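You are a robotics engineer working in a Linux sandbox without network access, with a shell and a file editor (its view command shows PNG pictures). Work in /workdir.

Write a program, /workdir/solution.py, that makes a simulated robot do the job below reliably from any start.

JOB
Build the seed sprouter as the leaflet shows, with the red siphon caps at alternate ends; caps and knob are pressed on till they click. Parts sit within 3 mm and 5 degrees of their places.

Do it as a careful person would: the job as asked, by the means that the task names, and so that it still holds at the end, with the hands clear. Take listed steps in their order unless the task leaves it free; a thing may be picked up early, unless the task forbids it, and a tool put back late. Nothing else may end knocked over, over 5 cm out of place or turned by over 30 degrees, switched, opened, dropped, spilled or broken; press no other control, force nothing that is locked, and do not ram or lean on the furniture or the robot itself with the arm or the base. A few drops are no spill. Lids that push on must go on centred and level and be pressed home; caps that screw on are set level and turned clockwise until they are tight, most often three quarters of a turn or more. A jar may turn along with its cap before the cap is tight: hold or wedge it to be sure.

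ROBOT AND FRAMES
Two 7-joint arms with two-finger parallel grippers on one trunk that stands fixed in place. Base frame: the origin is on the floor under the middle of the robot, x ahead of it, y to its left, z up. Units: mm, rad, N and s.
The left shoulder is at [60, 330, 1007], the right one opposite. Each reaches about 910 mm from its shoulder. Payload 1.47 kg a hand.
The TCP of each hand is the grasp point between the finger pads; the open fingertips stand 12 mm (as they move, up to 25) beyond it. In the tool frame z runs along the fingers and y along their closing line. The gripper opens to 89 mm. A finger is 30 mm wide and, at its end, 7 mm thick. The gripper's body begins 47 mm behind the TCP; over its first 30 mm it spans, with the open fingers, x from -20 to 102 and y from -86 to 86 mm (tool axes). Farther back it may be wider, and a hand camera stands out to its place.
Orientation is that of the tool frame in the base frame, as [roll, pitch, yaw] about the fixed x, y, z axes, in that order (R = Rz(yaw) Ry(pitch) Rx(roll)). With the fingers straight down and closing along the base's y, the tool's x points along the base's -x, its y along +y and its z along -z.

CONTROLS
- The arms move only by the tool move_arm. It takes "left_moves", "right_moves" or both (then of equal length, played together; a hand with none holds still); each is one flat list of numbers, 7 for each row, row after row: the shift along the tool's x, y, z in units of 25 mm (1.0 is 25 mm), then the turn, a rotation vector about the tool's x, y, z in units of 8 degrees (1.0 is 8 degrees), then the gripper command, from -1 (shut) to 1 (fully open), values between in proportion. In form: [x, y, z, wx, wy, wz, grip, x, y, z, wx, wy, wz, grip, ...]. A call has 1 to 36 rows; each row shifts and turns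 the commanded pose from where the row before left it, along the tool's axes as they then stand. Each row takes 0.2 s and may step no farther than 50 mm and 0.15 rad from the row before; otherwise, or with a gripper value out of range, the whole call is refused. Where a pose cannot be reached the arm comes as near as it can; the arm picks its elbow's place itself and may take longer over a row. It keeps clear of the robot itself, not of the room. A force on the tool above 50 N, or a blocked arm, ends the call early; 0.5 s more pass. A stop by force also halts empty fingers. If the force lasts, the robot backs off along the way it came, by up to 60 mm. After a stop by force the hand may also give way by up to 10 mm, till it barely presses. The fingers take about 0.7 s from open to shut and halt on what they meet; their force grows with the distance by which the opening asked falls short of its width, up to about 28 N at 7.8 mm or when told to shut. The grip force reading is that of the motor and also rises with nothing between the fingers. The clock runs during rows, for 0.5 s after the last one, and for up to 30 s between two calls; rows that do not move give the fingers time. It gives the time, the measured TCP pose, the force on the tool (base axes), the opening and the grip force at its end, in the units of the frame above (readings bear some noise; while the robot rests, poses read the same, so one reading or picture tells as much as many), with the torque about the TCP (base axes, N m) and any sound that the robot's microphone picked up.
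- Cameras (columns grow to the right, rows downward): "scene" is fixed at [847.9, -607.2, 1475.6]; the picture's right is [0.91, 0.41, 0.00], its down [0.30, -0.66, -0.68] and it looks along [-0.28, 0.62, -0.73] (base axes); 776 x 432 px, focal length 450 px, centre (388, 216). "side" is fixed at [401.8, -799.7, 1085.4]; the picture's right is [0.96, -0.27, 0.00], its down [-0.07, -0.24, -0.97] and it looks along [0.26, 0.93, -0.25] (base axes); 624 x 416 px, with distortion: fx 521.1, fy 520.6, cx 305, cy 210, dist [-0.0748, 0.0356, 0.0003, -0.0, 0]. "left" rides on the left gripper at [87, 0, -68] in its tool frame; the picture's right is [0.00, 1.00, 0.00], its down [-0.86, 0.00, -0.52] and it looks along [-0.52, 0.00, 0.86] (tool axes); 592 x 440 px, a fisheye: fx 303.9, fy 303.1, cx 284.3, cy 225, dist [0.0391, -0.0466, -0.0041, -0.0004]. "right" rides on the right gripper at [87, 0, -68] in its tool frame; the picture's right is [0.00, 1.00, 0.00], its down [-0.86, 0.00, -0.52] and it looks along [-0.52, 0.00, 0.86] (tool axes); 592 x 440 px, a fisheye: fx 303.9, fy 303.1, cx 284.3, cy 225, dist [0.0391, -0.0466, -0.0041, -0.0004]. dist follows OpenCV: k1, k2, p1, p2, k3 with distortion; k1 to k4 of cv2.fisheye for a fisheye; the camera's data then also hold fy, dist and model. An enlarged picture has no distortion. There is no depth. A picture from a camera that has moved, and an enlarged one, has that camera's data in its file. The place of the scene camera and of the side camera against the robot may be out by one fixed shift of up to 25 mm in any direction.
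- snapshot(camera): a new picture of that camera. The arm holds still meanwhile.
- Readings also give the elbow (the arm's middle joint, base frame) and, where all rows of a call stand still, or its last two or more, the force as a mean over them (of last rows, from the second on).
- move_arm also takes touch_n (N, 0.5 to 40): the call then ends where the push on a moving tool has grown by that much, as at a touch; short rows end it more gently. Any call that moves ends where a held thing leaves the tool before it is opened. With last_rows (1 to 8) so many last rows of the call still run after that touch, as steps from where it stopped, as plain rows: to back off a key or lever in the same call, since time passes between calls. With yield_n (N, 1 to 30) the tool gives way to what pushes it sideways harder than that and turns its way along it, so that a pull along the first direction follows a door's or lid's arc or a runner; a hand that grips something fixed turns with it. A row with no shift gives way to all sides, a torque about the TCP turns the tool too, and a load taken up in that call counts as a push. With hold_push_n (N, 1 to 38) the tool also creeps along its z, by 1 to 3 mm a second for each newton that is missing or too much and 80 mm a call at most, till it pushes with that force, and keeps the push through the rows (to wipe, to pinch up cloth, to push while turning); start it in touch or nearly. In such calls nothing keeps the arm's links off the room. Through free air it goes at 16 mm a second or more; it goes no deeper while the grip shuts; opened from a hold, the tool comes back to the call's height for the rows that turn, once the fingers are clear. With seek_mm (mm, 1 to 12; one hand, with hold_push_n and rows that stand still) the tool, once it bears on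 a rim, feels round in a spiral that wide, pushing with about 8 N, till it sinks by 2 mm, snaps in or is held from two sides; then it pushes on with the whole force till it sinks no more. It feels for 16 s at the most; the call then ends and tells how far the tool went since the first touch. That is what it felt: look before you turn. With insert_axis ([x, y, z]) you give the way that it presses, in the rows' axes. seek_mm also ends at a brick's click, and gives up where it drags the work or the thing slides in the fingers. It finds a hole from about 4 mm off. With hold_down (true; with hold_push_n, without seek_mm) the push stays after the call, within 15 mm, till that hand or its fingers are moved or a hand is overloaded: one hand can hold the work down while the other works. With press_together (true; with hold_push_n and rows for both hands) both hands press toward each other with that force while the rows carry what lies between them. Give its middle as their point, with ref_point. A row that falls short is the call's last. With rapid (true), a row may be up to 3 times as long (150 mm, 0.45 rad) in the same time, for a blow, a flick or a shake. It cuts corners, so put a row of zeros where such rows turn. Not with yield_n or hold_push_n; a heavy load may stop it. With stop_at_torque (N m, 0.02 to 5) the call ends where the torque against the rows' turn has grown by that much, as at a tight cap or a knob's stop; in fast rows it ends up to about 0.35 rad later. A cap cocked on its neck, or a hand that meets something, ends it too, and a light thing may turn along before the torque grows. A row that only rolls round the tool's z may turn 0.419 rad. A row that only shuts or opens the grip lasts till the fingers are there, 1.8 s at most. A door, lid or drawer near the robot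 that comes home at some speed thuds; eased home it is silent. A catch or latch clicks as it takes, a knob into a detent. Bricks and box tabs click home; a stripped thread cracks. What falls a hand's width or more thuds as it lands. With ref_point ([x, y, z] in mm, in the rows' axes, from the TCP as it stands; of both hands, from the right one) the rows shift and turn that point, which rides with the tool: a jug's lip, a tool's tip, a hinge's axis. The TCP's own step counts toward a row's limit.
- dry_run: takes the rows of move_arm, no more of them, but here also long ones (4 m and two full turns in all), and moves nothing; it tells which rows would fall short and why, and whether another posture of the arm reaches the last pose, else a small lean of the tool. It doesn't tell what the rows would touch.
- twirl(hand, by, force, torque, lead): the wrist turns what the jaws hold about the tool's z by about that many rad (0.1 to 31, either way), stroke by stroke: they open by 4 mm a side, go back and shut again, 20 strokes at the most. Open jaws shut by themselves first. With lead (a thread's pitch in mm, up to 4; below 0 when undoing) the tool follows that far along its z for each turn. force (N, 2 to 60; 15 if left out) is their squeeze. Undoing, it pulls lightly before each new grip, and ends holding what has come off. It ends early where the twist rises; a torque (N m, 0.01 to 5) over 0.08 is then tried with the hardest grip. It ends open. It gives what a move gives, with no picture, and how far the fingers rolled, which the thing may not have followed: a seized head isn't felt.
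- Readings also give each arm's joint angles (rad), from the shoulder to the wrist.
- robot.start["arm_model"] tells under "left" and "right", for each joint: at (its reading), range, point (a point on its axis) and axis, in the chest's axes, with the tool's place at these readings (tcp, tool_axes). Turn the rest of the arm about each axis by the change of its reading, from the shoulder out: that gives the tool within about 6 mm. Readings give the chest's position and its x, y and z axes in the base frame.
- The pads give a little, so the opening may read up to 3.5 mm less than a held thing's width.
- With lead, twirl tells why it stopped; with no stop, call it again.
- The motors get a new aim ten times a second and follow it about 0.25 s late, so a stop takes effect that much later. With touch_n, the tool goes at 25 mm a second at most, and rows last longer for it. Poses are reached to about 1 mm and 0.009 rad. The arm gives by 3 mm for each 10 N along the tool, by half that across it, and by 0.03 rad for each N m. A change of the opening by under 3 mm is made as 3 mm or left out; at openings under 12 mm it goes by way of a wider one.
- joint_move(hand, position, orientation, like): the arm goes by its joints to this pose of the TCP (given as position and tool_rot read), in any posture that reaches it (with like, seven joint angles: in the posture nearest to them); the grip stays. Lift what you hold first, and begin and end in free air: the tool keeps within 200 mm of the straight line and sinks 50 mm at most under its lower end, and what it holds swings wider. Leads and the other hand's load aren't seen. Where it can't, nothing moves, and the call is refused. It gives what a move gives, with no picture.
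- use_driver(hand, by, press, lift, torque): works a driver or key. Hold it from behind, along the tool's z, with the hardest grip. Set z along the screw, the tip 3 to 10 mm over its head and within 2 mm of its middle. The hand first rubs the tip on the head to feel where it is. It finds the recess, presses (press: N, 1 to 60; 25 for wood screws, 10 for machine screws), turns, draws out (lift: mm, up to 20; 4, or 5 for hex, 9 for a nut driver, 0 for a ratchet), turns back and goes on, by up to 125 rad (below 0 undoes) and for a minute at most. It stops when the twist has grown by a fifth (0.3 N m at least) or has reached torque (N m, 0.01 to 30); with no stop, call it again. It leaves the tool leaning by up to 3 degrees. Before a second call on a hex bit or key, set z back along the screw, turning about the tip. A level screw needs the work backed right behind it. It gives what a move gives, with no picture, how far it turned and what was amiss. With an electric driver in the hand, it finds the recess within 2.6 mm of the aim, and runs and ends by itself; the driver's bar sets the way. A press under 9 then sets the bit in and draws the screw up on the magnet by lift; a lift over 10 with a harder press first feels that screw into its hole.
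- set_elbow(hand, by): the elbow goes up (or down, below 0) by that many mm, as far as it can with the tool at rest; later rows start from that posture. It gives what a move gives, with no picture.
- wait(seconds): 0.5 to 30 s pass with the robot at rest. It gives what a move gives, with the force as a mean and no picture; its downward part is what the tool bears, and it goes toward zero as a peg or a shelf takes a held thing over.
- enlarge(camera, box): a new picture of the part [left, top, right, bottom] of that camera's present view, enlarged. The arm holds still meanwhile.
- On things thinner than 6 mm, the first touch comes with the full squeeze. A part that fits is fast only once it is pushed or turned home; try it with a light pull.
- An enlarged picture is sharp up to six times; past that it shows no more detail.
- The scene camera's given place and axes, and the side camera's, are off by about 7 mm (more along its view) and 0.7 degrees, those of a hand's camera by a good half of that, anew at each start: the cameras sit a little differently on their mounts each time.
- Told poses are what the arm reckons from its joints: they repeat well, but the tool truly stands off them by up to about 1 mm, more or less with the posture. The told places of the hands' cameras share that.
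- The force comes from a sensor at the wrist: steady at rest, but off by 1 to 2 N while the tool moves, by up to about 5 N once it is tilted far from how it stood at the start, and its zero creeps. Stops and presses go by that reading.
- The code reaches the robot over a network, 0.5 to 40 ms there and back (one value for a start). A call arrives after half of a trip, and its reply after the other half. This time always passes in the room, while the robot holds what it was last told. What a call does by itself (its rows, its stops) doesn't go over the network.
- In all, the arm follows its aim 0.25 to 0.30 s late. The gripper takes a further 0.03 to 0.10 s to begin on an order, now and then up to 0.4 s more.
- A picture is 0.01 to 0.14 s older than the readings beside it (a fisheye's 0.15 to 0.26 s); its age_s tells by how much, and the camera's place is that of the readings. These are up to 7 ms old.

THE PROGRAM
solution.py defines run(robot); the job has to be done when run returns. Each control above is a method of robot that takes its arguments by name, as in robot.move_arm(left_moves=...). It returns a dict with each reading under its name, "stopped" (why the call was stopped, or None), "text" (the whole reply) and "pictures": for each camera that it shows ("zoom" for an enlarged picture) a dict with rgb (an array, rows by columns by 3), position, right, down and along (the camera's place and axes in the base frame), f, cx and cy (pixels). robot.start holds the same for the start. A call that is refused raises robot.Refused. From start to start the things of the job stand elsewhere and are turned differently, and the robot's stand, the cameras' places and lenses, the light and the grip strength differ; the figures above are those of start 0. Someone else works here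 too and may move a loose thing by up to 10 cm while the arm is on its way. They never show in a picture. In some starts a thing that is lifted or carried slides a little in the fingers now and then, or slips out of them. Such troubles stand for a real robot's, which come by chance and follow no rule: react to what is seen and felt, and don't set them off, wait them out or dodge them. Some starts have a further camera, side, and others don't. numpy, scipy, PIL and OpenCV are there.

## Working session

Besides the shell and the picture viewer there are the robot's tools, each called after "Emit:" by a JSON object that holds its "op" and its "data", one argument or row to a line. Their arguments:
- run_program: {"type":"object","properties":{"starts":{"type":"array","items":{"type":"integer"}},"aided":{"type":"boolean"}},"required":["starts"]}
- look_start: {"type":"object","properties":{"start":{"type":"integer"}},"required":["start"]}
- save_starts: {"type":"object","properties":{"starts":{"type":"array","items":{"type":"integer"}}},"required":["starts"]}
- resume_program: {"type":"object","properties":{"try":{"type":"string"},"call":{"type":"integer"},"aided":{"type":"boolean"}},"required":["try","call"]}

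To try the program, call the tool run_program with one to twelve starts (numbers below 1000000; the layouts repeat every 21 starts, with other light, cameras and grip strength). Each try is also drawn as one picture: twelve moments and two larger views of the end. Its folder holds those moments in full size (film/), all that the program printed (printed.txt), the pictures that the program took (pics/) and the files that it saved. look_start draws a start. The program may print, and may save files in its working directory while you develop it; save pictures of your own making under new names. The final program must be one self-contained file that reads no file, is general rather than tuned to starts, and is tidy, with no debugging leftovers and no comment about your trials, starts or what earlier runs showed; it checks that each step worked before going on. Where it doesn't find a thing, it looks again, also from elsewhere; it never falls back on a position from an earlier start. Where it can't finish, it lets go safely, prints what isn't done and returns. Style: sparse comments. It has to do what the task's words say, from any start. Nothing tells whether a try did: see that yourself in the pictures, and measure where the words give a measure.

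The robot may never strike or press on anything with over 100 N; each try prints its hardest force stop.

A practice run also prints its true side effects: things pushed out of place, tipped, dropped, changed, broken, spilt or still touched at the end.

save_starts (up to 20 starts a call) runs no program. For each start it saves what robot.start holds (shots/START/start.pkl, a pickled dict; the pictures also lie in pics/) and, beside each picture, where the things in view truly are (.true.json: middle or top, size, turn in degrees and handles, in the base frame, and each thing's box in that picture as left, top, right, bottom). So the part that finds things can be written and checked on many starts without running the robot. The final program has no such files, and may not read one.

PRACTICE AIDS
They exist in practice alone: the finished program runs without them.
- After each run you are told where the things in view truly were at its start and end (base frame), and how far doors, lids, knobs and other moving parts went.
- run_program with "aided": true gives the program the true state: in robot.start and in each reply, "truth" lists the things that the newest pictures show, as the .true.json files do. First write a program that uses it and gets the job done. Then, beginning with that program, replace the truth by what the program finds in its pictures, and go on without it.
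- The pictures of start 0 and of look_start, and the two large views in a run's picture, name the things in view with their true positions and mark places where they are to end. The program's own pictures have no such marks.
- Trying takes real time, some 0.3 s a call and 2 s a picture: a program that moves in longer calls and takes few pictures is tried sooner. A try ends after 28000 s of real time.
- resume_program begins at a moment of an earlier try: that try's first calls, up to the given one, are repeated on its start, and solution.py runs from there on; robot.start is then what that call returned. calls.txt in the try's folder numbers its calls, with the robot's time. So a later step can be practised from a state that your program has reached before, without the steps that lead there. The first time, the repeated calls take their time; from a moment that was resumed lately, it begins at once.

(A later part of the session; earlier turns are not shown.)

```bash
cd /workdir; cat dev/d_survey.py dev/e_arm.py
```

```text
# Finding the parts in pictures taken from above.

CELL = 2.0
CLOSE = (12, 8, 5, 3, 1.5, 1.2)
GRID = np.dstack(np.meshgrid(np.arange(430, 961, CELL), np.arange(-640, 900, CELL), indexing="ij"))


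def plan_views(views, z, boxes, stride=1):
    """The pictures laid out on the plane at height z, and how far each can be trusted there."""
    grid = GRID[::stride, ::stride]
    P = np.dstack([grid, np.full(grid.shape[:2], z)]).astype(np.float32)
    for view in views:
        coarse = P[::3, ::3]
        sight = unit(coarse - view.eye)
        seen = (sight @ view.camera[:3, 2] > 0.58) & ~view.hidden(coarse, [*boxes, *view.hand])
        trust = cv2.resize(seen * np.clip(-sight[..., 2], 0, 1) ** 4, P.shape[1::-1])
        uv = view.project(P)
        yield view.sample(uv), trust * view.shows(uv)


def colour_map(views, colour, z, boxes=(), stride=1):
    total = weight = 0
    for rgb, trust in plan_views(views, z, boxes, stride):
        total, weight = total + likeness(rgb, colour) * trust, weight + trust
    return (total / (weight + 1e-3)).astype(np.float32)


def footprint(T, half, margin=0.0):
    return (np.abs((GRID - T[:2, 3]) @ rot(UP * yaw_of(T))[:2, :2]) < np.add(half[:2], margin)).all(-1)


def match_rectangle(image, half, border, yaws, cell=CELL, penalty=0.6):
    """For each cell, how well a filled rectangle with an empty border fits there, and at which turn."""
    n = int((np.hypot(*half) + border) / cell) + 2
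    xy = np.dstack(np.mgrid[-n:n + 1, -n:n + 1]) * cell
    scores = []
    for yaw in yaws:
        outside = (np.abs(xy @ rot(UP * yaw)[:2, :2]) - half).max(-1)
        inner, ring = outside < 0, (outside > border / 3) & (outside < border)
        kernel = inner / inner.sum() - penalty * ring / ring.sum()
        scores.append(cv2.filter2D(image, -1, kernel.astype(np.float32), borderType=cv2.BORDER_CONSTANT))
    return np.max(scores, 0), np.asarray(yaws)[np.argmax(scores, 0)]


def rectangles(image, half, border, z, count, least, stride=2, penalty=0.6):
    image = image.copy()
    found = []
    for _ in range(count):
        score, yaw = match_rectangle(image[::stride, ::stride], half, border, np.radians(np.arange(0, 180, 5)),
                                     CELL * stride, penalty)
        for T in found:
            score[footprint(T, half, min(half) + 4)[::stride, ::stride]] = 0
        cell = np.unravel_index(np.argmax(score), score.shape)
        if score[cell] < least:
            break
        found.append(flat(*GRID[::stride, ::stride][cell], z, yaw[cell]))
        image[footprint(found[-1], half, 4)] = 0
    return found


def find_board(views):
    """The pose of the board's underside, with x across it and away from the robot."""
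    best = (-1, None)
    for z in np.arange(690, 830, 10):
        wood = colour_map(views, "wood", z, stride=3)
        score, yaw = match_rectangle(wood, BOARD.half[:2], 24, np.radians(np.arange(-8, 9, 2)), 3 * CELL, 1.0)
        cell = np.unravel_index(np.argmax(score), score.shape)
        if score[cell] > best[0]:
            best = score[cell], flat(*GRID[::3, ::3][cell], z - BOARD.height, yaw[cell])
    fit = Fit(views, BOARD, best[1], spread(15, 15, 0.05, 2), (20, 12, 8, 8))
    if fit.score < 0.25:
        raise Trouble("the board is not in sight")
    return flat(*fit.pose[:3, 3], yaw_of(fit.pose))


def fit_leaning(views, shape, guess, boxes=(), reaches=(14, 9, 6, 4, 3)):
    """Fits a part that may be leaning on something; a poor fit is tried again crosswise, from each of its corners."""

    def best(guesses, angles):
        leans = [(0, 0, 0), *(np.radians(angle) * side * axis for angle in angles for side in (-1, 1) for axis in np.eye(3)[:2])]
        fits = (Fit(views, shape, T, spread(15, 8, 10, 12), reaches, boxes,
                    T @ pose(shape.middle + UP * 25 * np.linalg.norm(lean), rot(lean)) @ pose(-shape.middle), 20)
                for T in guesses for lean in leans)
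        return max(fits, key=lambda fit: fit.merit)

    fit = best([guess], [12])
    if 0.17 < fit.score < 0.43 and shape.half[0] > 20:
        for _ in range(2):
            crosswise = [fit.pose @ flat(x, y, 0, np.pi / 2) for x in (-20, 20) for y in (-20, 20)]
            fit = max(fit, best(crosswise, []), key=lambda fit: fit.merit)
        fit = max(fit, best([fit.pose, guess], [14, 28]), key=lambda fit: fit.merit)
    return fit


def find_stack(views, shape, last):
    """The pose of the stack's top part, near where it last stood and turned about the same way; unchanged if it is covered."""
    z = last[2, 3]
    image = colour_map(views, shape.colour, z + 0.8 * shape.height) * footprint(last, shape.half, 130)
    guesses = [last, *rectangles(image, shape.half[:2], 16, z, 2, 0.2)]
    fit = max((Fit(views, shape, T, spread(12, 1.5, 0.5, 8), (14, 9, 6, 4, 3)) for T in guesses), key=lambda fit: fit.score)
    note("find_stack", fit.score, fit.pose[:3, 3])  #dbg
    if fit.score < 0.3:
        return last
    return flat(*fit.pose[:2, 3], z, yaw_of(last) + wrap(yaw_of(fit.pose) - yaw_of(last), np.pi))


def find_cloth(views, board):
    """The cells off the board that a checked cloth covers."""
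    checks = (colour_map(views, "pink", board[2, 3] + 20) > 0.4) & ~footprint(board, BOARD.half, 10)
    checks &= cv2.blur(checks.astype(np.float32), (35, 35)) > 0.12
    return cv2.morphologyEx(checks.astype(np.uint8), cv2.MORPH_CLOSE, cv2.getStructuringElement(cv2.MORPH_ELLIPSE, (19, 19))) > 0


def blobs(views, shape, z, boxes, free):
    """Places where something of a small part's colour and size shows, the best first."""
    found = []
    size = np.pi * shape.half[0] ** 2 / CELL ** 2
    for rgb, trust in plan_views(views, z + 4, boxes):
        mask = (likeness(rgb, shape.colour) > 0.5) & (trust > 0.15)
        count, _, stats, centres = cv2.connectedComponentsWithStats(mask.astype(np.uint8))
        for (*_, area), (column, row) in zip(stats[1:], centres[1:]):
            cell = int(round(row)), int(round(column))
            if 0.15 * size < area < 3.5 * size and free[cell]:
                found.append((min(area / size, 1) * trust[cell], GRID[cell]))
    places = []
    for _, xy in sorted(found, key=lambda item: -item[0]):
        if all(np.linalg.norm(xy - other) > 1.7 * shape.half[0] for other in places):
            places.append(xy)
    return [flat(*xy, z + 4 - shape.height / 2) for xy in places]


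def seek(views, shape, z, free, boxes, count):
    """Fits of a shape to the things of its colour and size that rest in the free cells at about a height."""
    if shape.round:
        fits = [Fit(views, shape, T, spread(8, 10, 1, 1), (10, 8, 4, 3), boxes) for T in blobs(views, shape, z, boxes, free)]
    elif shape is DIVIDER:
        guesses = rectangles(colour_map(views, "white", z + 24, boxes) * free, (2.5, 44), 14, z, count + 1, 0.15, 1, 0.8)
        fits = [Fit(views, shape, T, spread(6, 2, 2, 5), (6, 4, 3), boxes) for T in guesses]
    else:
        image = colour_map(views, shape.colour, z + 0.6 * shape.height, boxes) * free
        guesses = rectangles(image, shape.half[:2], min(16, shape.half[0]), z, count + 1, 0.35, 1 + (shape in STACKED))
        fits = [fit_leaning(views, shape, T, boxes) for T in guesses]
    return [fit for fit in fits if free[footprint(fit.pose, (CELL, CELL))].any()]


def find_parts(views, board, cloth, wanted, stack):
    """Fits of the loose parts on the board and the table, the likeliest of each kind first."""
    z = board[2, 3] + BOARD.height
    boxes = [stack] if stack else []
    free = ~footprint(board @ pose((BOARD.half[0] + 115, 0, 0)), (100, 200))
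    if stack:
        free &= ~footprint(*stack, 6)
    found = []

    def keep(fits, least):
        for fit in sorted(fits, key=lambda fit: -fit.score):
            others = [other for other in found if other.shape.kind is fit.shape.kind]
            apart = all(np.linalg.norm(fit.pose[:2, 3] - other.pose[:2, 3]) > 12 for other in others)
            if fit.score > least and apart and len(others) < wanted[fit.shape.kind] + 3 * (fit.shape.half[0] < 20):
                found.append(fit)

    for shape in (TRAY, TANK):
        keep(seek(views, shape, z, free, boxes, wanted[shape]) if wanted[shape] else [], 0.2)
    white = colour_map(views, "white", z + 12, boxes) * free * footprint(board, BOARD.half, -3)
    keep([max((fit_leaning(views, shape, T, boxes) for shape in (BASIN, LID)), key=lambda fit: fit.score)
          for T in rectangles(white, LID.half[:2], 16, z, 3, 0.3)], 0.3)
    large = found.copy()

    def seek_small(shape, region, count=1):
        # What has fallen into a part of another colour shows there, too.
        solid = [fit for fit in large if fit.shape.colour == shape.colour or shape is DIVIDER]
        region = region & free & ~np.any([footprint(fit.pose, fit.shape.half, 5) for fit in solid], 0)
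        hiding = boxes + [fit.shape.box(fit.pose, 4 * (fit.shape is not LID)) for fit in solid]
        hiding += [box for fit in large for box in walls(fit.shape, fit.pose)]
        return seek(views, shape, z, region, hiding, count) if wanted[shape.kind] else []

    keep(seek_small(DIVIDER, footprint(board, BOARD.half, -25), wanted[DIVIDER])
         + seek_small(FLAT_DIVIDER, footprint(board, BOARD.half, -3)), 0.18)
    keep(seek_small(CAP, ~cloth), 0.1)
    keep(seek_small(KNOB, free), 0.1)
    return found


def find_fallen(views, kind, top, z, boxes):
    """The fit of a part that has fallen onto the stack, if there is one."""
    free = footprint(top, BASIN.half, 60 if kind in STACKED else -4)
    fits = [fit for shape in kind.ways[:1 if kind.round else None] for fit in seek(views, shape, z, free, boxes, 0)]
    if kind is CAP:
        fits += seek(views, CAP, top[2, 3] + TRAY.height, footprint(top, TRAY.half, 6) & ~free, boxes, 0)
    note("fallen", [(fit.score, fit.pose[:3, 3]) for fit in fits])  #dbg
    fits = [fit for fit in fits if fit.score > (0.3 if kind in STACKED else 0.22) and fit.pose[2, 3] > z - 16]
    return sorted(fits, key=lambda fit: fit.score)[-1:]


def find_on_lid(view, lid, boxes):
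    """The fit of a divider that has fallen onto the loose lid, if there is one; only its edges show there."""
    guesses = itertools.product(range(-80, 81, 16), range(-60, 61, 15), [LID.height], np.radians(range(0, 180, 30)))
    fits = [Fit([view], FLAT_DIVIDER, lid @ flat(*guess), spread(12, 2, 4, 15), (12, 7, 4, 2, 1.2), boxes, tries=30)
            for guess in guesses]
    note("on lid", max(fit.score for fit in fits))  #dbg
    fits = [fit for fit in fits if fit.score > 0.55 and fit.count > 32
            and (np.abs(offset(lid, fit.pose)[:2]) < LID.half[:2] + 20).all()]
    return sorted(fits, key=lambda fit: fit.merit)[-1:]


def fit_round(view, kind, xy, ground, doubt, boxes):
    """Fits a cap or knob that stands upright, stands on its head or lies on its side."""
    upright, inverted, lying = kind.ways
    fits = [Fit([view], shape, flat(*xy, ground), spread(8, doubt, 0.5, 0.5), CLOSE, boxes) for shape in (upright, inverted)]
    turns = np.linspace(0, TURN, 16, endpoint=False)
    circle = np.c_[np.cos(turns), np.sin(turns), 0 * turns]
    hole, rim = (np.median(view.sample(view.project(apply(fits[1].pose, circle * r + UP * kind.height))[None], 1).max(2))
                 for r in (2, 0.55 * kind.half[0] + 2))
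    sides = [Fit([view], lying, flat(*xy, ground, yaw), spread(8, doubt, 2, 15), CLOSE, boxes, tries=30) for yaw in turns]
    note("sides", hole / rim, np.array([f.merit for f in fits]), max(f.merit for f in sides))  #dbg
    if max(fit.merit for fit in sides) > max(fit.merit for fit in fits):
        return max(sides, key=lambda fit: fit.merit)
    return fits[int(hole < 0.65 * rim)]


def post_end(view, T):
    """How much more the tray's +x end looks like the post than the other end: a bright top, dark beside it."""
    turns = np.linspace(0, TURN, 16, endpoint=False)
    circle = np.c_[np.cos(turns), np.sin(turns), 0 * turns]
    spots = np.array([(x, y, 0) for x in np.arange(-2, 2.1, 0.5) for y in np.arange(-2, 2.1, 0.5)])
    marks = []
    for end in (1, -1):
        centres = POST * (end, 1, 1) + spots[:, None]
        top, *rings = (np.log(view.sample(view.project(apply(T, centres + r * circle)), 0.5)[..., 1] + 8)
                       for r in (1.8, 3.6, 4.2, 4.8))
        drop = top - np.min(rings, 0)
        marks.append(np.median(np.minimum(drop[:, :8], drop[:, 8:]), 1).max())
    return marks[0] - marks[1]


# The arms.

ROW = np.r_[[25.0] * 3, [np.radians(8)] * 3]
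WRIST, WRIST_OFFSET, UPPER_ARM, FOREARM = 247.0, 76.0, 297.7, 351.2
HOME_JOINTS = [0.0, -0.7, 0.0, 2.43, 0.0, 1.24, 0.0]


def gaps(first, second):
    """The distance (at least) between each box of one list and each of another; below 0 where they overlap."""
    (A, p), (B, q) = (map(np.array, zip(*boxes)) for boxes in (first, second))
    R = np.einsum("nji,mjk->nmki", A[:, :3, :3], B[:, :3, :3])
    t = np.einsum("nji,nmj->nmi", A[:, :3, :3], B[:, :3, 3] - A[:, None, :3, 3])
    own = np.broadcast_to(np.eye(3), R.shape)
    crossed = np.cross(own[:, :, :, None], R[:, :, None]).reshape(*t.shape[:2], 9, 3)
    axes = np.concatenate([own, R, unit(crossed + 1e-6)], 2)
    apart = np.abs(axes @ t[..., None]) - np.abs(axes) @ p[:, None, :, None]
    return (apart - np.abs(axes @ R.swapaxes(2, 3)) @ q[..., None]).max((2, 3))


def between(A, B, step, turn=0.13):
    """Poses on the straight way from A to B, without A."""
    shift, w = B[:3, 3] - A[:3, 3], offset(A, B)[3:]
    count = int(np.ceil(max(np.linalg.norm(shift) / step, np.linalg.norm(w) / turn, 0.5)))
    return [pose(A[:3, 3] + shift * t, A[:3, :3] @ rot(w * t)) for t in np.arange(1, count + 1) / count]


class Arm:
    def __init__(self, robot, name):
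        self.robot, self.name = robot, name
        self.side = 1 if name == "left" else -1
        start = robot.start
        chest = pose(start["chest position"], np.array(start["chest axes"]).T)
        self.shoulder = apply(chest, start["arm_model"][name]["point"][0])
        self.home = pose(self.shoulder + (320, 0, 50), hand_down(180, 10))
        self.heard = ""
        self.read(start)
        self.aim, self.opening = self.tcp, OPEN
        self.lens = start["pictures"][name]
        self.mount = inv(self.tcp) @ camera_pose(self.lens)
        self.balance, self.calibrated = 1.0, False
        self.load, self.held = None, None
        self.ground, self.axis = None, None

    def read(self, reply):
        own = {key.split("_", 1)[1]: value for key, value in reply.items() if key.startswith(self.name + "_")}
        self.tcp = pose(own["position"], Rotation.from_euler("xyz", own["tool_rot"]).as_matrix())
        self.force, self.gap = np.array(own["contact_force"]), own["finger_gap"]
        self.skew = np.abs(np.subtract(own["joint angles"], HOME_JOINTS))
        self.stopped = reply["stopped"]
        self.heard += str(reply.get("heard") or "")
        if reply.get("heard"): note("HEARD", reply["heard"])  #dbg

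    def twist(self, T):
        """The roll of the wrist, from where the camera points at the shoulder."""
        x, y, _ = apply(inv(T), self.shoulder)
        return self.side * np.arctan2(y, x) % TURN

    def strain(self, T):
        """How near a pose is to the arm's limits: 0 is easy, 1 is out of reach."""
        x, y, z = apply(inv(T), self.shoulder)
        out, along = np.hypot(x, y) - WRIST_OFFSET, -z - WRIST
        stretch = np.clip(np.hypot(out, along), 200, UPPER_ARM + FOREARM - 1)
        bend = np.arctan2(out, along) - np.arccos((FOREARM ** 2 + stretch ** 2 - UPPER_ARM ** 2) / (2 * FOREARM * stretch))
        twist = np.degrees(self.twist(T))
        return max(ramp(stretch, 590, 640), ramp(stretch, 300, 240), ramp(bend, 0.85, 0.55), ramp(abs(twist - 170), 95, 148))

    def within_reach(self, T):
        """The pose itself, or the same one drawn in toward the shoulder until the arm can take it."""
        inward = unit((self.shoulder - T[:3, 3]) * (1, 1, 0))
        nearer = (shifted(T, inward * d) for d in range(0, 200, 8))
        return next((P for P in nearer if self.strain(P) < 0.97), T)

    def bulk(self, T):
        """Boxes round the hand behind its fingers, its camera, the wrist and the forearm."""
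        parts = [((69, 0, -98), (49, 28, 52)), ((-5, 0, -115), (47, 60, 38)), ((0, 0, -225), (48, 48, 75))]
        inward = unit(apply(inv(T), self.shoulder) * (1, 1, 0))
        wrist = apply(T, inward * WRIST_OFFSET - UP * WRIST)
        x, y, _ = self.shoulder - wrist
        forearm = flat(*wrist, np.arctan2(y, x)) @ pose((110, 0, 0)), np.array([160.0, 50, 50])
        return [forearm, *((T @ pose(c), np.array(half, float)) for c, half in parts)]

    def body(self, T, gap):
        return hand_boxes(T, gap)[1:] + self.bulk(T)

    def volume(self, T):
        return self.body(T, max(self.gap, self.opening)) + self.carried(T)

    def carried(self, T):
        return [self.load.shape.box(T @ self.held)] if self.load else []

    def sweep(self, A, B):
        """Poses from A to B that turn the way round which the wrist allows."""
        bearing = [np.arctan2(*(T[:3, 3] - self.shoulder)[1::-1]) for T in (A, B)]
        about = self.side * (self.twist(B) - self.twist(A)) + bearing[1] - bearing[0]
        about += wrap(yaw_of(B @ inv(A)) - about)
        rest = rotvec((rot(UP * about) @ A[:3, :3]).T @ B[:3, :3])
        shift = B[:3, 3] - A[:3, 3]
        count = int(max(np.linalg.norm(shift) / 34, (abs(about) + np.linalg.norm(rest)) / 0.12)) + 1
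        return [pose(A[:3, 3] + shift * t, rot(UP * about * t) @ A[:3, :3] @ rot(rest * t))
                for t in np.arange(1, count + 1) / count]

    def rows(self, way):
        grip = 2 * self.opening / OPEN - 1
        rows = [np.r_[offset(A, B) / ROW, grip] for A, B in zip([self.aim, *way], way)]
        return [{self.name + "_moves": np.concatenate(rows[i:i + 36]).tolist()} for i in range(0, len(rows), 36)]

    def follow(self, poses, step=45.0, rest=2, **options):
        """Moves through the poses; tells whether something stopped the hand."""
        way = [self.aim]
        for T in poses:
            way += between(way[-1], T, step)
        for rows in self.rows(way[1:] + way[-1:] * rest):
            self.read(self.robot.move_arm(**rows, **options))
            if self.stopped:
                break
        self.aim = way[-1]
        if self.stopped:
            passed = [T for A, B in zip(way, way[1:] + way[-1:]) for T in between(A, B, step / 12, 0.02)]
            self.aim = min(passed, key=lambda T: np.linalg.norm(T[:3, 3] - self.tcp[:3, 3]))
        miss = offset(self.aim, self.tcp)
        note("move", self.name, way[-1][:3, 3], miss * DEG, self.force, self.gap, (self.stopped or "")[:70], options)  #dbg
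        if np.linalg.norm(miss[:3]) > 9 + 1.3 * np.linalg.norm(self.force) or np.linalg.norm(miss[3:]) > 0.08:
            note("STRAYED")  #dbg
            self.aim = self.tcp
            if not self.stopped:
                raise Trouble(f"the {self.name} arm fell short")
        return bool(self.stopped)

    def unwind(self):
        """Goes home by the joints, into the posture from which the arm reaches best."""
        angles = Rotation.from_matrix(self.home[:3, :3]).as_euler("xyz").tolist()
        self.read(self.robot.joint_move(hand=self.name, position=self.home[:3, 3].tolist(), orientation=angles,
                                        like=HOME_JOINTS))
        self.aim = self.tcp if self.stopped else self.home
        note("unwind", self.name, offset(self.home, self.tcp) * DEG, self.skew, self.stopped)  #dbg

    def shift(self, v, **options):
        return self.follow([shifted(self.aim, v)], **options)

    def lower(self, distance, force=3.0, step=2.0):
        return self.shift(-UP * distance, step=step, rest=1, touch_n=force)

    def align(self, T, tolerance=0.5, step=15.0):
        """Goes to a pose close by, and corrects what the joints fall short of it."""
        for _ in range(3):
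            miss = offset(self.tcp, T)
            if np.linalg.norm(miss[:3] * (1, 1, 0.5)) < tolerance and np.linalg.norm(miss[3:]) < 0.012:
                return
            if self.follow([self.aim @ nudge(miss)], step=step):
                raise Trouble("the hand met something")

    def press(self, limit, done):
        """Presses down by steps, giving way sideways, until done() or the force is at its limit; then eases off."""
        rest, start = self.force, self.aim
        inward = unit(self.shoulder[:2] - start[:2, 3])
        step = np.clip(limit / 8, 1, 2.5)
        for _ in range(25):
            push = self.force - rest
            if done() or push[2] > limit:
                break
            self.shift(np.r_[push[:2] / 3.5 + 0.12 * step * inward * (push[2] > 2), -step], rest=1)
        reached = done()
        self.follow([at_height(start, self.tcp[2, 3])], step=4.0)
        return reached or done()

    def grip(self, opening):
        self.opening = opening
        self.follow([], rest=3)

    def holds(self, shape):
        return -min(2.0, shape.width / 2) < self.gap - shape.width < 1.5

    def view(self, picture, T):
        hand = hand_boxes(T, self.gap) + self.carried(T)
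        return View(picture, T @ self.mount, hand, self.balance)

    def picture(self, points=None, margin=0.0):
        """A picture from the hand's camera; enlarged to the points, with a margin in mm, if any are given."""
        if points is None:
            return self.robot.snapshot(camera=self.name)["pictures"][self.name]
        whole = self.view(self.lens, self.tcp)
        size = np.array(whole.rgb.shape[1::-1])
        uv = np.clip(whole.project(points), 0, size)
        half = np.ptp(uv, axis=0).max() / 2 + margin * self.lens["f"] / np.linalg.norm(points - whole.eye, axis=1).mean()
        half = int(np.clip(half, 38, size[1] / 2))
        u, v = np.clip((uv.min(0) + uv.max(0)) / 2, half, size - half).astype(int).tolist()
        return self.robot.enlarge(camera=self.name, box=[u - half, v - half, u + half, v + half])["pictures"]["zoom"]

    def look(self, points=None, margin=0.0):
        return self.view(self.picture(points, margin), self.tcp)

    def calibrate(self):
        """Finds how the camera sits on its mount from the outline of the open fingers, and its colour cast."""
        picture = self.picture(apply(self.tcp, FINGERS.start), 8)
        self.balance = white_balance(self.picture()["rgb"])
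        fit = Fit([View(picture, self.mount, (), self.balance)], FINGERS, np.eye(4), spread(8, 8, 0.4, 0.4), (12, 8, 5, 3, 1.5, 1))
        note("fingers", self.name, fit.score, offset(np.eye(4), fit.pose) * DEG)  #dbg
        if fit.score < 0.55:
            return False
        self.mount = inv(fit.pose) @ self.mount
        return True
```

```bash
cd /workdir; cat dev/f_plan.py; cat dev/stress.py dev/res.sh dev/build.sh
```

```text
# What stands where, and how the hands get to it.

ORDER = [TRAY, DIVIDER, CAP] * 3 + [TANK, LID, KNOB]
REGRASP = 1.3


class Part:
    def __init__(self, shape, T):
        self.shape, self.pose = shape, T
        self.known = False

    @property
    def centre(self):
        return apply(self.pose, self.shape.middle)

    @property
    def toppled(self):
        return self.shape is not self.shape.kind


def tool_on(grip, lean):
    """The tool's pose in a part's frame; a leaning hand holds a small part near the low corner of its pads."""
    x, y, z, yaw, room, _ = grip
    R = hand_down(yaw, lean)
    along = -np.sign(lean) * min(room, abs(lean))
    z += (PAD - abs(along)) * np.sin(np.radians(abs(lean)))
    return pose((x, y, z) - R @ (along, 0, TIP), R)


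def tool_round(centre, height, yaw, lean):
    """The tool's pose that pinches the middle of a small part, at a height over the ground, from any side."""
    R, sin, cos = hand_down(yaw, lean), np.sin(np.radians(abs(lean))), np.cos(np.radians(lean))
    along = np.clip(PAD - (height - 1 - 3 * cos) / (sin + 1e-6), 0, 10)
    depth = (height - 1 - (PAD - along) * sin) / cos
    return pose(centre - R @ (-np.sign(lean) * along, 0, TIP - depth), R)


def lowest_tip(T):
    return apply(T, [(-PAD, 0, TIP), (PAD, 0, TIP)])[:, 2].min()


class Scene:
    def __init__(self):
        self.board = None
        self.loose = []
        self.holders, self.cloth = [], np.zeros((0, 2))
        self.stack, self.top = [], None
        self.divided, self.lean = False, np.zeros(2)
        self.failed = []

    @property
    def ground(self):
        return self.board[2, 3] + BOARD.height

    def without(self, *parts):
        rest = copy.copy(self)
        rest.loose = [part for part in self.loose if part not in parts]
        return rest

    def stack_height(self):
        """How far the underside of the stack's top part is above the board."""
        return sum(shape.height - FOOT for shape in self.stack[:-1])

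    def skyline(self):
        """A height that nothing on the board reaches."""
        return -np.inf if self.board is None else self.ground + self.stack_height() + BASIN.height

    def stack_box(self, depth=0.0):
        top = self.stack[-1].height + (PIN_TOP - LID.height) * (self.stack[-1] is LID) - depth
        below = self.stack_height()
        return self.top @ pose((0, 0, (top - below) / 2)), np.array([68, 48, (top + below) / 2])

    def stack_boxes(self):
        if not self.stack:
            return []
        shape = self.stack[-1]
        if shape is LID:
            return [self.stack_box(PIN_TOP - LID.height + 4)]
        divider = [DIVIDER.box(raised(self.top, FLOOR))] * self.divided
        return [self.stack_box(shape.height), *walls(shape, self.top), *divider]

    def loose_boxes(self, but=None):
        carriers = [self.carrier(part) for part in [*self.loose, but] if part]
        return [box for part in self.loose if part is not but
                for box in (walls(part.shape, part.pose) if part in carriers else [part.shape.box(part.pose)])]

    def carrier(self, part):
        """The loose container, or the lid, that a small part lies in or on."""
        return next((other for other in self.loose if part.shape.half[0] < 20 < other.shape.half[0]
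                     and (np.abs(apply(inv(other.pose), part.centre)) < other.shape.half)[:2].all()), None)

    def over_board(self, T, margin=0.0):
        return (np.abs(apply(inv(self.board), T[:3, 3])[:2]) < BOARD.half[:2] - margin).all()

    def on_board(self, part):
        return self.over_board(part.pose) and abs(part.pose[2, 3] - self.ground) < 6 and not self.carrier(part)

    def off_cloth(self, part):
        """The direction away from cloth that a cap or knob lies against; zero where there is none."""
        apart = part.centre[:2] - self.cloth
        distance = np.linalg.norm(apart, axis=1)
        return unit(np.r_[apart[distance < 40].sum(0), 0]) * (part.shape.round and (distance < 22).any())

    def astray(self, part):
        """Whether a part is a divider that stands outside the holders."""
        return part.shape is DIVIDER and all(np.linalg.norm((part.pose - T)[:2, 3]) > 10 for T, _ in self.holders)

    def surfaces(self):
        """The board and the table under it."""
        return [BOARD.box(self.board), (self.board @ pose((250, 0, -50)), np.array([430.0, 900, 50]))]

    def room(self):
        """The leaflet behind the board, and the space beyond the board's ends."""
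        leaflet = self.board @ pose((280, 0, 135), rot((0, np.radians(35), 0))), np.array([15.0, 200, 175])
        ends = [(self.board @ pose((0, y, 300)), np.array([500.0, 50, 400])) for y in (-700, 680)]
        return [leaflet, *ends]

    def obstacles(self, but=None):
        return self.room() + self.stack_boxes() + self.loose_boxes(but)

    def effort(self, arm, T, gap, rise, obstacles):
        """How awkward it is to come down to a tool pose; infinite where it can't be done."""
        strain = max(arm.strain(T), arm.strain(raised(T, rise)))
        if strain >= 1 or gaps(arm.bulk(T), self.surfaces() + self.holders).min() < 5:
            return np.inf
        height = lowest_tip(T) - self.ground
        room = gaps(arm.body(T, gap), obstacles + self.holders * int(height < 8) + self.surfaces()[:int(height < -5)]).min()
        jaws = T @ pose(UP * (tip_reach(gap) - 20)), np.array([PAD, gap / 2, 20])
        if room < 1 or gaps([jaws], obstacles).min() < 0:
            return np.inf
        cloth = (self.cloth - apply(T, UP * TIP)[:2]) @ rot(UP * yaw_of(T @ pose(R=hand_down(0))))[:2, :2]
        snag = (np.abs(cloth + (5, 0)) < (PAD + 9, gap / 2 + 10)).all(1).sum() / 25
        again = sum(np.linalg.norm((F - T)[:2, 3]) < 70 and np.abs(F - T)[:3, :3].max() < 0.2 for F in self.failed)
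        climb = (at_height(T, z) for z in np.arange(T[2, 3] + rise, self.skyline() + 60, 25))
        hemmed_in = any(gaps(arm.body(arm.within_reach(P), gap), obstacles).min() < 3 for P in climb if arm.strain(P) > 0.97)
        return strain ** 2 + 2 * ramp(room, 12, 0) ** 2 + 0.02 * abs(arm.twist(T) - 3) + snag + 0.6 * again + 2 * hemmed_in

    def plan(self, part, targets, arms):
        """The effort of the easiest way to bring a part to one of the targets, and the way: arm, grasp and both poses."""
        shape, obstacles = part.shape, self.obstacles(part)
        best = np.inf, None
        for lean, arm, grip in itertools.product(shape.leans, arms, shape.grips):
            G = tool_on(grip, lean)
            cost = shape.leans[lean] + grip[-1]
            choice = []
            for poses, rise in (([part.pose], 45), (targets or [part.pose], 50)):
                if cost < best[0]:
                    poses = [T @ S for T in poses for S in shape.turns]
                    costs = [self.effort(arm, T @ G, shape.opening, rise, obstacles) for T in poses]
                    cost += min(costs)
                    choice.append(poses[np.argmin(costs)])
            if cost < best[0]:
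                best = cost, (arm, G, *choice)
        return best

    def route(self, arm, B):
        """The lowest way to B on which the hand and its load stay in reach and clear of things."""
        A = arm.aim
        obstacles = self.obstacles(arm.load) + self.holders + [(raised(T, -8), half) for T, half in self.surfaces()]

        def room(T):
            return gaps(arm.volume(T), obstacles).min() if arm.strain(T) < 1 else -np.inf

        def lowest(T, floor):
            heights = floor + np.arange(0, 300, 10)
            return next((z for z in heights if room(arm.within_reach(at_height(T, z))) > 18), floor)

        straight = [A, *arm.sweep(A, B)]
        ends = min(room(A), room(B))
        best = min(0.5, ends - 1), None
        for rise in (0, None, 40, 100, 170, 240):
            way = straight[1:]
            if rise is not None:
                heights = [lowest(T, rise + (min(A[2, 3], B[2, 3]) if arm.load else T[2, 3])) for T in straight[1:-1]]
                heights = maximum_filter1d([A[2, 3], *heights, B[2, 3]], 3)
                climb, descent = ([(T, z) for z in np.arange(T[2, 3] + 40, top - 20, 40)]
                                  for T, top in ((A, heights[0]), (B, heights[-1])))
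                way = [arm.within_reach(at_height(T, z)) for T, z in [*climb, *zip(straight, heights), *descent[::-1]]] + [B]
            steps = [(P, Q) for P, Q in zip([A, *way], way) if np.abs(P - Q).max() > 1e-6]
            way = [Q for _, Q in steps]
            least = min((room(T) for P, Q in steps for T in between(P, Q, 18)), default=ends)
            if least >= min(12, ends - 1):
                return way
            best = max(best, (least, way), key=lambda option: option[0])
        if not best[1]:
            self.failed.append(B)
            raise Trouble("there is no clear way for the hand")
        return best[1]

    def free_places(self, shape, yaws, but=None):
        """Poses all over the board, with the distance from each to the fixed things and to every loose part."""
        places = [at_height(self.board @ flat(x, y, 0, yaw), self.ground) for yaw in yaws
                  for y in np.arange(-330, 331, 10) for x in np.arange(-145, 140, 5 if shape in CONTAINERS else 10)]
        extent = np.abs(np.array([inv(self.board)[:3, :3] @ T[:3, :3] for T in places])) @ shape.half
        inside = np.abs(apply(inv(self.board), [T[:3, 3] for T in places]))[:, 0] + extent[:, 0] < BOARD.half[0] - 4
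        places = [T for T, ok in zip(places, inside) if ok]
        boxes = [shape.box(T) for T in places]
        fixed = gaps(boxes, self.room() + self.holders + ([self.stack_box()] if self.stack else [])).min(1)
        return places, fixed, {part: gaps(boxes, [part.shape.box(part.pose)])[:, 0] for part in self.loose if part is not but}

    def seats(self, shape):
        """The poses in which a part belongs on the stack. A tray goes on the one below end for end."""
        below = self.stack[-1]
        if shape is CAP:
            return [self.top @ flat(*POST[:2], FLOOR - 0.6)]
        if shape in (DIVIDER, KNOB):
            return [self.top @ flat(0, 0, FLOOR if shape is DIVIDER else LID.height)]
        return [self.top @ S @ flat(0, 0, below.height - FOOT, np.pi) for S in below.turns]

    def nearest(self, shape):
        parts = [part for part in self.loose if part.shape.kind is shape]
        return sorted(parts, key=lambda part: 0 if self.carrier(part) else np.linalg.norm((part.pose - self.top)[:2, 3]))

    def rehearse(self, site, gone, arms):
        """The effort of the whole build at a site."""
        trial = self.without(*gone)
        trial.stack, trial.top = [BASIN], site
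        total = 0
        for shape in ORDER:
            for part in trial.nearest(shape)[:1]:
                total += min(trial.plan(part, trial.seats(shape), arms)[0], 3)
                trial.loose.remove(part)
            if shape in STACKED:
                trial.top, trial.stack = trial.seats(shape)[0], [*trial.stack, shape]
        return total

    def building_site(self, basin, arms):
        """A place for the basin that both arms reach, and the small parts that are in its way."""
        places, fixed, apart = self.free_places(BASIN, np.radians([90, 60, 120, 0]), basin)
        xy = np.array([T[:2, 3] for T in places])
        reach = np.max([np.linalg.norm(xy - arm.shoulder[:2], axis=1) for arm in arms], 0)
        cost = (np.maximum(reach - 620, 0) / 70) ** 3 + 0.5 * np.abs([T[0, 0] for T in places]) + 5 * ramp(fixed, 40, 15)
        near = {part: gap < (45 if part.shape is KNOB else 32) for part, gap in apart.items() if part.shape.round}
        for part, gap in apart.items():
            if part in near:
                cost += np.where(near[part], 1.2, 0.3 * ramp(gap, 70, 30))
            else:
                cost += 3 * ramp(gap, 35, 10) + 100 * (gap < 10)
        options = []
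        for i in cheapest(cost, xy, 5):
            in_way = [part for part in near if near[part][i]]
            options.append((cost[i] + 0.5 * self.rehearse(places[i], [basin, *in_way], arms), places[i], in_way))
        return min(options, key=lambda option: option[0])[1:]

    def resting_places(self, part, arms, count=3, keep_off=()):
        """Free places on the board where a part can be put down and taken up again, the handiest first."""
        shape = part.shape
        places, fixed, apart = self.free_places(shape, np.arange(0, TURN / len(shape.turns) - 0.01, TURN / 8), part)
        xy = np.array([T[:2, 3] for T in places])
        reach = np.min([np.linalg.norm(xy - arm.shoulder[:2], axis=1) for arm in arms], 0)
        gap = np.min([fixed, *apart.values()], 0)
        cost = ramp(reach, 570, 720) * 3 + 3 * ramp(gap, 45, 10) + np.linalg.norm(xy - part.pose[:2, 3], axis=1) / 300
        cost += 3 * ramp(BOARD.half[0] - np.abs(apply(inv(self.board), [T[:3, 3] for T in places])[:, 0]), 60, 15)
        for box in [*keep_off, *([self.stack_box()] if self.stack else [])]:
            cost += 5 * ramp(gaps([shape.box(T) for T in places], [box])[:, 0], 70, 30)
        cost[gap < 8] = np.inf
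        return [places[i] for i in cheapest(cost, np.c_[xy, [40 * yaw_of(T) for T in places]], count)]

    def handier_places(self, part, targets, arms, effort):
        """Places from which a part is brought to the targets with much less than the given effort."""
        places = self.resting_places(part, arms, 14)
        costs = [self.without(part).plan(Part(part.shape, T), targets, arms)[0] for T in places]
        return [T for T, cost in zip(places, costs) if cost < min(effort - REGRASP, min(costs) + 0.6)]

    def tipping(self, part, arms):
        """An arm and the tool's poses to take up a toppled cap or knob and to set it down turned toward upright."""
        shape, obstacles, centre = part.shape, self.obstacles(part), part.centre
        inverted = len(shape.turns) > 1
        places = [T[:3, 3] + shape.middle for T in self.without(part).resting_places(Part(shape.kind, part.pose), arms, 8)]
        best = 8, None
        for arm, (first, last) in itertools.product(arms, ((47, -28), (-28, 47))):
            yaws = range(0, 360, 15) if inverted else [np.degrees(yaw_of(part.pose)) + 180 * (first < last)]
            takes = [tool_round(centre, shape.half[2], yaw, first) for yaw in yaws]
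            costs = [self.effort(arm, A, shape.opening, 45, obstacles) for A in takes]
            A = takes[np.argmin(costs)]
            for place, yaw in itertools.product(places if min(costs) < best[0] else [], range(0, 360, 30)):
                B = pose(place, hand_down(yaw, last)) @ pose(-apply(inv(A), centre))
                B = raised(B, max(0, self.ground - lowest_tip(B)))
                ends = [B, tool_round(place, shape.half[0], yaw, first)] if inverted else [B]
                cost = min(costs) + sum(self.effort(arm, T, shape.opening, 45, obstacles) for T in ends)
                if cost < best[0]:
                    best = cost, (arm, A, B)
        return best[1]

    def slides(self, part):
        """The shortest ways, as lists of shifts, on which a part can slide over the board to the places round it."""
        in_way = self.obstacles(part) + self.holders
        apart = gaps([part.shape.box(part.pose)], in_way)
        found = []
        for guide in (part.pose, in_way[np.argmin(apart)][0]):
            axes = rot(UP * yaw_of(guide))[:, :2] * 10
            ways, cells = {(0, 0): [np.zeros(3)]}, [(0, 0)]
            for i, j in cells:
                for cell in ((i + 1, j), (i - 1, j), (i, j + 1), (i, j - 1)):
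                    T = shifted(part.pose, axes @ cell)
                    if cell not in ways and len(ways[i, j]) < 17 and self.over_board(T, min(25, 7 * len(ways[i, j]))):
                        if (gaps([part.shape.box(T)], in_way) > np.minimum(apart, 4) - 1).all():
                            ways[cell] = [*ways[i, j], axes @ cell]
                            cells.append(cell)
            found += [ways[i, j] for i, j in cells[1:] if i % 2 == j % 2 == 0]
        return sorted(found, key=len)

    def dragging(self, part, targets, arms):
        """An arm, its pose with the fingertips on a part, and the shifts that bring the part to where it can be taken."""
        shape, rest = part.shape, self.without(part)
        obstacles = self.obstacles(part)
        spots = np.array([(0, 0), *itertools.product((-1, 1), repeat=2)]) * (3 if shape.round else 0.7 * shape.half[:2])
        hands = [(arm, tool_on((*apply(part.pose, (x, y, shape.height)), yaw, PAD, 0), lean), cost + 1.5 * (x != 0))
                 for arm in arms for x, y in spots for yaw in range(0, 360, 30) for lean, cost in LEANS.items()]
        hands = [(arm, T, cost + self.effort(arm, T, 0, 45, obstacles)) for arm, T, cost in hands]
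        hands.sort(key=lambda hand: hand[2])
        best = np.inf, None
        for way in self.slides(part):
            there = len(way) / 5
            if there < best[0]:
                there += rest.plan(Part(shape, shifted(part.pose, way[-1])), targets, arms)[0]
            for arm, T, cost in hands:
                if there + cost / 3 < best[0]:
                    cost += max(self.effort(arm, shifted(T, v), 0, 45, obstacles) for v in way[2::2])
                    best = min(best, (there + cost / 3, (arm, T, way)), key=lambda option: option[0])
        return best[1]

    def meeting(self, giver, taker):
        """The tools' poses in which one hand takes by its faces a divider that the other holds by its edges."""
        obstacles = self.obstacles(giver.load) + self.surfaces()
        held = giver.held @ FLAT_DIVIDER.frame @ pose(DIVIDER.middle)
        ways = [held @ pose(R=np.diag(signs)) @ pose(-DIVIDER.middle) for signs in ((1, 1, 1), (-1, 1, -1), (1, -1, -1), (-1, -1, 1))]
        grasps = [(D, tool_on(grip, lean), lean) for D in ways for grip in DIVIDER.grips[1:] for lean in (0, -16, 16)]
        best = np.inf, None
        for x, y, z, yaw in itertools.product((590, 650), range(-200, 201, 100), range(100, 301, 50), (150, 180, 210)):
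            A = pose((x, y, self.ground + z), hand_down(yaw) @ rot((-giver.side * np.pi / 4, 0, 0)))
            for D, G, lean in grasps:
                B = A @ D @ G
                poses = [(arm, T @ pose(-UP * back)) for arm, T in ((giver, A), (taker, B)) for back in (0, 50)]
                strain = max(arm.strain(T) for arm, T in poses)
                cost = strain + z / 400 + abs(y) / 1000 + abs(yaw - 180) / 300 + abs(lean) / 50
                if cost < best[0] and strain < 0.9 and B[2, 2] < 0:
                    hands = giver.body(A, 40), taker.body(B, 20)
                    if gaps(*hands).min() > 3 and gaps(hands[0] + hands[1], obstacles).min() > 25:
                        best = cost, (A, D, G)
        if not best[1]:
            raise Trouble("the hands can't meet")
        return best[1]


def cheapest(cost, where, count):
    """The indices of the lowest costs at places that lie apart."""
    cost, best = cost.copy(), []
    while len(best) < count and cost.min() < np.inf:
        best.append(np.argmin(cost))
        cost[np.linalg.norm(where - where[best[-1]], axis=1) < 28] = np.inf
    return best

# ---- development only: lets parts fall in mid-carry, to exercise the recovery ----
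_rnd = np.random.default_rng()
_grasp, _go = Job.grasp, Job.go
_state = {"fresh": None, "drops": 0}


def _fresh_grasp(self, arm, part, G):
    _grasp(self, arm, part, G)
    _state["fresh"] = arm


def _dropping_go(self, arm, T):
    if arm.load and _state["fresh"] is arm:
        _state["fresh"] = None
        if _state["drops"] < 7 and _rnd.random() < {DIVIDER: 0.62, CAP: 0.25, BASIN: 0.1}.get(arm.load.shape.kind, 0.3):
            _state["drops"] += 1
            way = [arm.aim]
            for P in self.scene.route(arm, T):
                way += between(way[-1], P, 45)
            way = way[1:] + way[-1:] * 2
            k = min(len(way) - 2, int(_rnd.choice([1, 2, 3, 3, 4, 4, 5, 5, 6, 6, 7])))
            rows = np.reshape(arm.rows(way[:k + 2])[0][arm.name + "_moves"], (-1, 7))
            rows[k:, 6] = 2 * (arm.load.shape.width + 7) / OPEN - 1
            arm.read(self.robot.move_arm(**{arm.name + "_moves": rows.ravel().tolist()}))
            arm.aim = arm.tcp
            note("DROP", arm.load.shape.name, k, arm.tcp[:3, 3])
            arm.opening = arm.load.shape.width + 7
            arm.shift(UP * 25, step=10)
            arm.grip(0)
            raise Trouble("dropped " + arm.load.shape.name)
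    _go(self, arm, T)


Job.grasp, Job.go = _fresh_grasp, _dropping_go
#!/bin/bash
# res.sh RUN CALL DONE [UPTO] : experiment build that goes on with the job (up to a number of done steps)
cat > /tmp/xr.py <<F

def _run(robot):
    job = _resumed(robot, "$1", $2, $3)
    del ORDER[${4:-13} - 1:]
    job.build()
    job.withdraw()
F
sed -i 's/    del ORDER.*/    _full, _add = list(ORDER), job.add\n    def add(shape):\n        if len(job.done) >= '${4:-13}': raise SystemExit\n        _add(shape)\n    job.add = add/' /tmp/xr.py
/workdir/dev/exp.sh /tmp/xr.py
#!/bin/bash
# build.sh [final]
cd /workdir
if [ "$1" = final ]; then cat dev/[a-h]_*.py | grep -v '#dbg$' > solution.py; else cat dev/[a-h]_*.py dev/tracer.py > solution.py; fi
python3 -m py_compile solution.py && wc solution.py
```

```bash
cd /workdir; grep -n -E "TROUBLE|DROP|take |RETRY|SLID|pressed|touch |check|survey" runs/058_start218/notes.txt | cut -c1-220 | head -90
```

```text
16:26 survey [673.6 76.0 738.4] ((knob [566.0 -251.0 755.0] 0.75) (seed tray [738.0 244.0 757.0] 0.65) (lid [734.0 -92.0 758.0] 0.60) (drip basin [728.0 76.0 757.0] 0.60) (seed tray [805.0 436.0 756.0] 0.58) (seed tray [
25:33 take siphon cap right 0.12 [535.6 -39.9 785.3]
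47:49 take drip basin left 0.23 [681.4 75.2 803.2]
70:67 take seed tray left 0.26 [607.9 309.9 802.5]
79:75 DROP seed tray 6 [578.4 101.3 866.3]
82:77 TROUBLE dropped seed tray
96:95 survey [673.6 76.0 740.0] ((knob [566.0 -251.0 756.0] 0.76) (seed tray [738.0 244.0 757.0] 0.62) (lid [734.0 -92.0 758.0] 0.60) (seed tray [805.0 435.0 756.0] 0.60) (water tank [590.0 428.0 757.0] 0.59) (seed tray 
103:100 take seed tray right 0.25 [585.2 23.8 842.1]
118:112 touch seed tray [-0.0 0.1 -0.9] [-0.1 -0.4 1.0]
119:112 pressed seed tray True [-0.0 0.1 -0.9] [-0.1 -0.4 1.0]
124:116 check seed tray 0.73 153 [0.3 0.5 -0.1 0.1 0.1 0.0] <20>
127:118 take divider right 6.83 [730.0 -193.8 791.9]
136:126 DROP divider 6 [627.5 -42.5 889.4]
139:128 TROUBLE dropped divider
151:144 survey [673.6 76.0 740.0] ((knob [566.0 -251.0 756.0] 0.79) (seed tray [739.0 245.0 757.0] 0.61) (lid [734.0 -92.0 758.0] 0.60) (seed tray [805.0 436.0 757.0] 0.60) (water tank [590.0 428.0 757.0] 0.59) (divider 
158:150 take divider left 22.10 [671.5 -69.5 793.0]
172:161 SLID
173:162 DROP divider 6 [657.2 -22.0 887.2]
176:164 TROUBLE dropped divider
190:182 survey [673.6 76.0 740.0] ((knob [566.0 -251.0 756.0] 0.76) (divider [636.0 -53.0 757.0] 0.64) (seed tray [738.0 244.0 757.0] 0.62) (lid [735.0 -99.0 758.0] 0.60) (water tank [590.0 428.0 757.0] 0.59) (seed tray 
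196:187 take divider right 8.34 [660.1 -53.3 783.3]
231:218 touch divider [-0.1 -0.4 -1.4] [0.0 0.0 0.7]
232:218 pressed divider True [-0.1 -0.4 -1.4] [0.0 0.0 0.7]
236:222 check divider 0.27 48 [-0.9 -1.0 -0.8 -0.0 -0.1 -0.1] <37>
241:225 take siphon cap right 0.16 [580.1 -114.3 784.4]
264:243 touch siphon cap [-0.5 0.7 0.7] [-0.3 -0.5 0.9]
272:249 pressed siphon cap True [-0.6 0.3 -0.9] [0.8 0.9 2.9]
276:253 check siphon cap 0.53 34 [0.2 1.2 0.1 -0.1 -0.0 -0.0] <44>
284:259 take seed tray left 0.28 [691.2 273.3 802.4]
302:274 touch seed tray [0.3 -0.2 4.5] [-0.4 -0.1 0.7]
309:280 pressed seed tray True [0.2 -0.2 2.5] [-0.1 -0.5 1.6]
317:287 check seed tray 0.75 150 [0.0 0.6 0.3 -0.0 0.2 0.3] <50>
321:290 take divider right 0.47 [734.2 -239.2 792.7]
331:299 DROP divider 5 [647.7 -88.5 898.5]
334:301 TROUBLE dropped divider
346:317 survey [673.6 76.0 740.0] ((knob [566.0 -251.0 756.0] 0.75) (divider [638.0 -127.0 758.0] 0.62) (seed tray [805.0 435.0 756.0] 0.60) (lid [736.0 -100.0 758.0] 0.59) (water tank [590.0 428.0 756.0] 0.59) (siphon c
352:322 take divider right 6.33 [614.6 -140.3 782.7]
365:333 DROP divider 4 [604.6 -80.6 905.3]
368:335 TROUBLE dropped divider
380:351 survey [673.6 76.0 740.0] ((knob [566.0 -251.0 756.0] 0.78) (seed tray [805.0 436.0 756.0] 0.62) (divider [616.0 -63.0 758.0] 0.61) (lid [736.0 -99.0 758.0] 0.60) (water tank [590.0 429.0 756.0] 0.59) (siphon cap
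391:360 take siphon cap left 8.13 [634.2 -102.5 788.0]
417:380 take lid left 24.15 [733.0 -97.7 793.7]
429:389 TROUBLE the left hand was stopped on its way
442:406 survey [673.6 76.0 740.0] ((knob [566.0 -251.0 756.0] 0.75) (lid [721.0 47.0 757.0] 0.62) (divider [616.0 -63.0 757.0] 0.60) (seed tray [805.0 435.0 756.0] 0.59) (water tank [590.0 428.0 756.0] 0.58) (siphon cap 
451:414 take lid left 8.56 [723.9 45.9 791.8]
477:434 TROUBLE the right hand was stopped on its way
481:436 TROUBLE the right arm fell short
492:451 survey [673.6 76.0 740.0] ((knob [566.0 -251.0 756.0] 0.77) (lid [687.0 261.0 758.0] 0.62) (water tank [590.0 428.0 757.0] 0.58) (seed tray [681.0 -32.0 758.0] 0.58) (siphon cap [610.0 186.0 756.0] 0.54) (siphon 
497:455 take divider left 15.92 [592.3 -109.3 784.3]
503:460 TROUBLE the fingers did not come down beside the divider
517:478 survey [673.6 76.0 740.0] ((knob [566.0 -251.0 756.0] 0.77) (lid [687.0 261.0 758.0] 0.63) (seed tray [806.0 436.0 756.0] 0.60) (water tank [590.0 428.0 757.0] 0.59) (siphon cap [635.0 -202.0 756.0] 0.52) (siphon
522:482 take divider left 15.87 [591.7 -109.7 784.5]
527:486 TROUBLE the fingers did not come down beside the divider
541:504 survey [673.6 76.0 740.0] ((knob [566.0 -251.0 756.0] 0.75) (lid [687.0 261.0 757.0] 0.64) (seed tray [805.0 436.0 756.0] 0.61) (water tank [590.0 428.0 757.0] 0.60) (siphon cap [610.0 186.0 756.0] 0.53) (siphon 
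546:508 take divider left 16.38 [592.6 -109.6 785.7]
552:513 TROUBLE the fingers did not come down beside the divider
565:530 survey [673.6 76.0 740.0] ((knob [566.0 -251.0 756.0] 0.76) (lid [687.0 261.0 758.0] 0.63) (water tank [590.0 428.0 757.0] 0.60) (seed tray [805.0 435.0 757.0] 0.59) (siphon cap [610.0 186.0 756.0] 0.54) (siphon 
570:534 take divider left 15.77 [591.9 -109.5 784.6]
576:539 TROUBLE the fingers did not come down beside the divider
```

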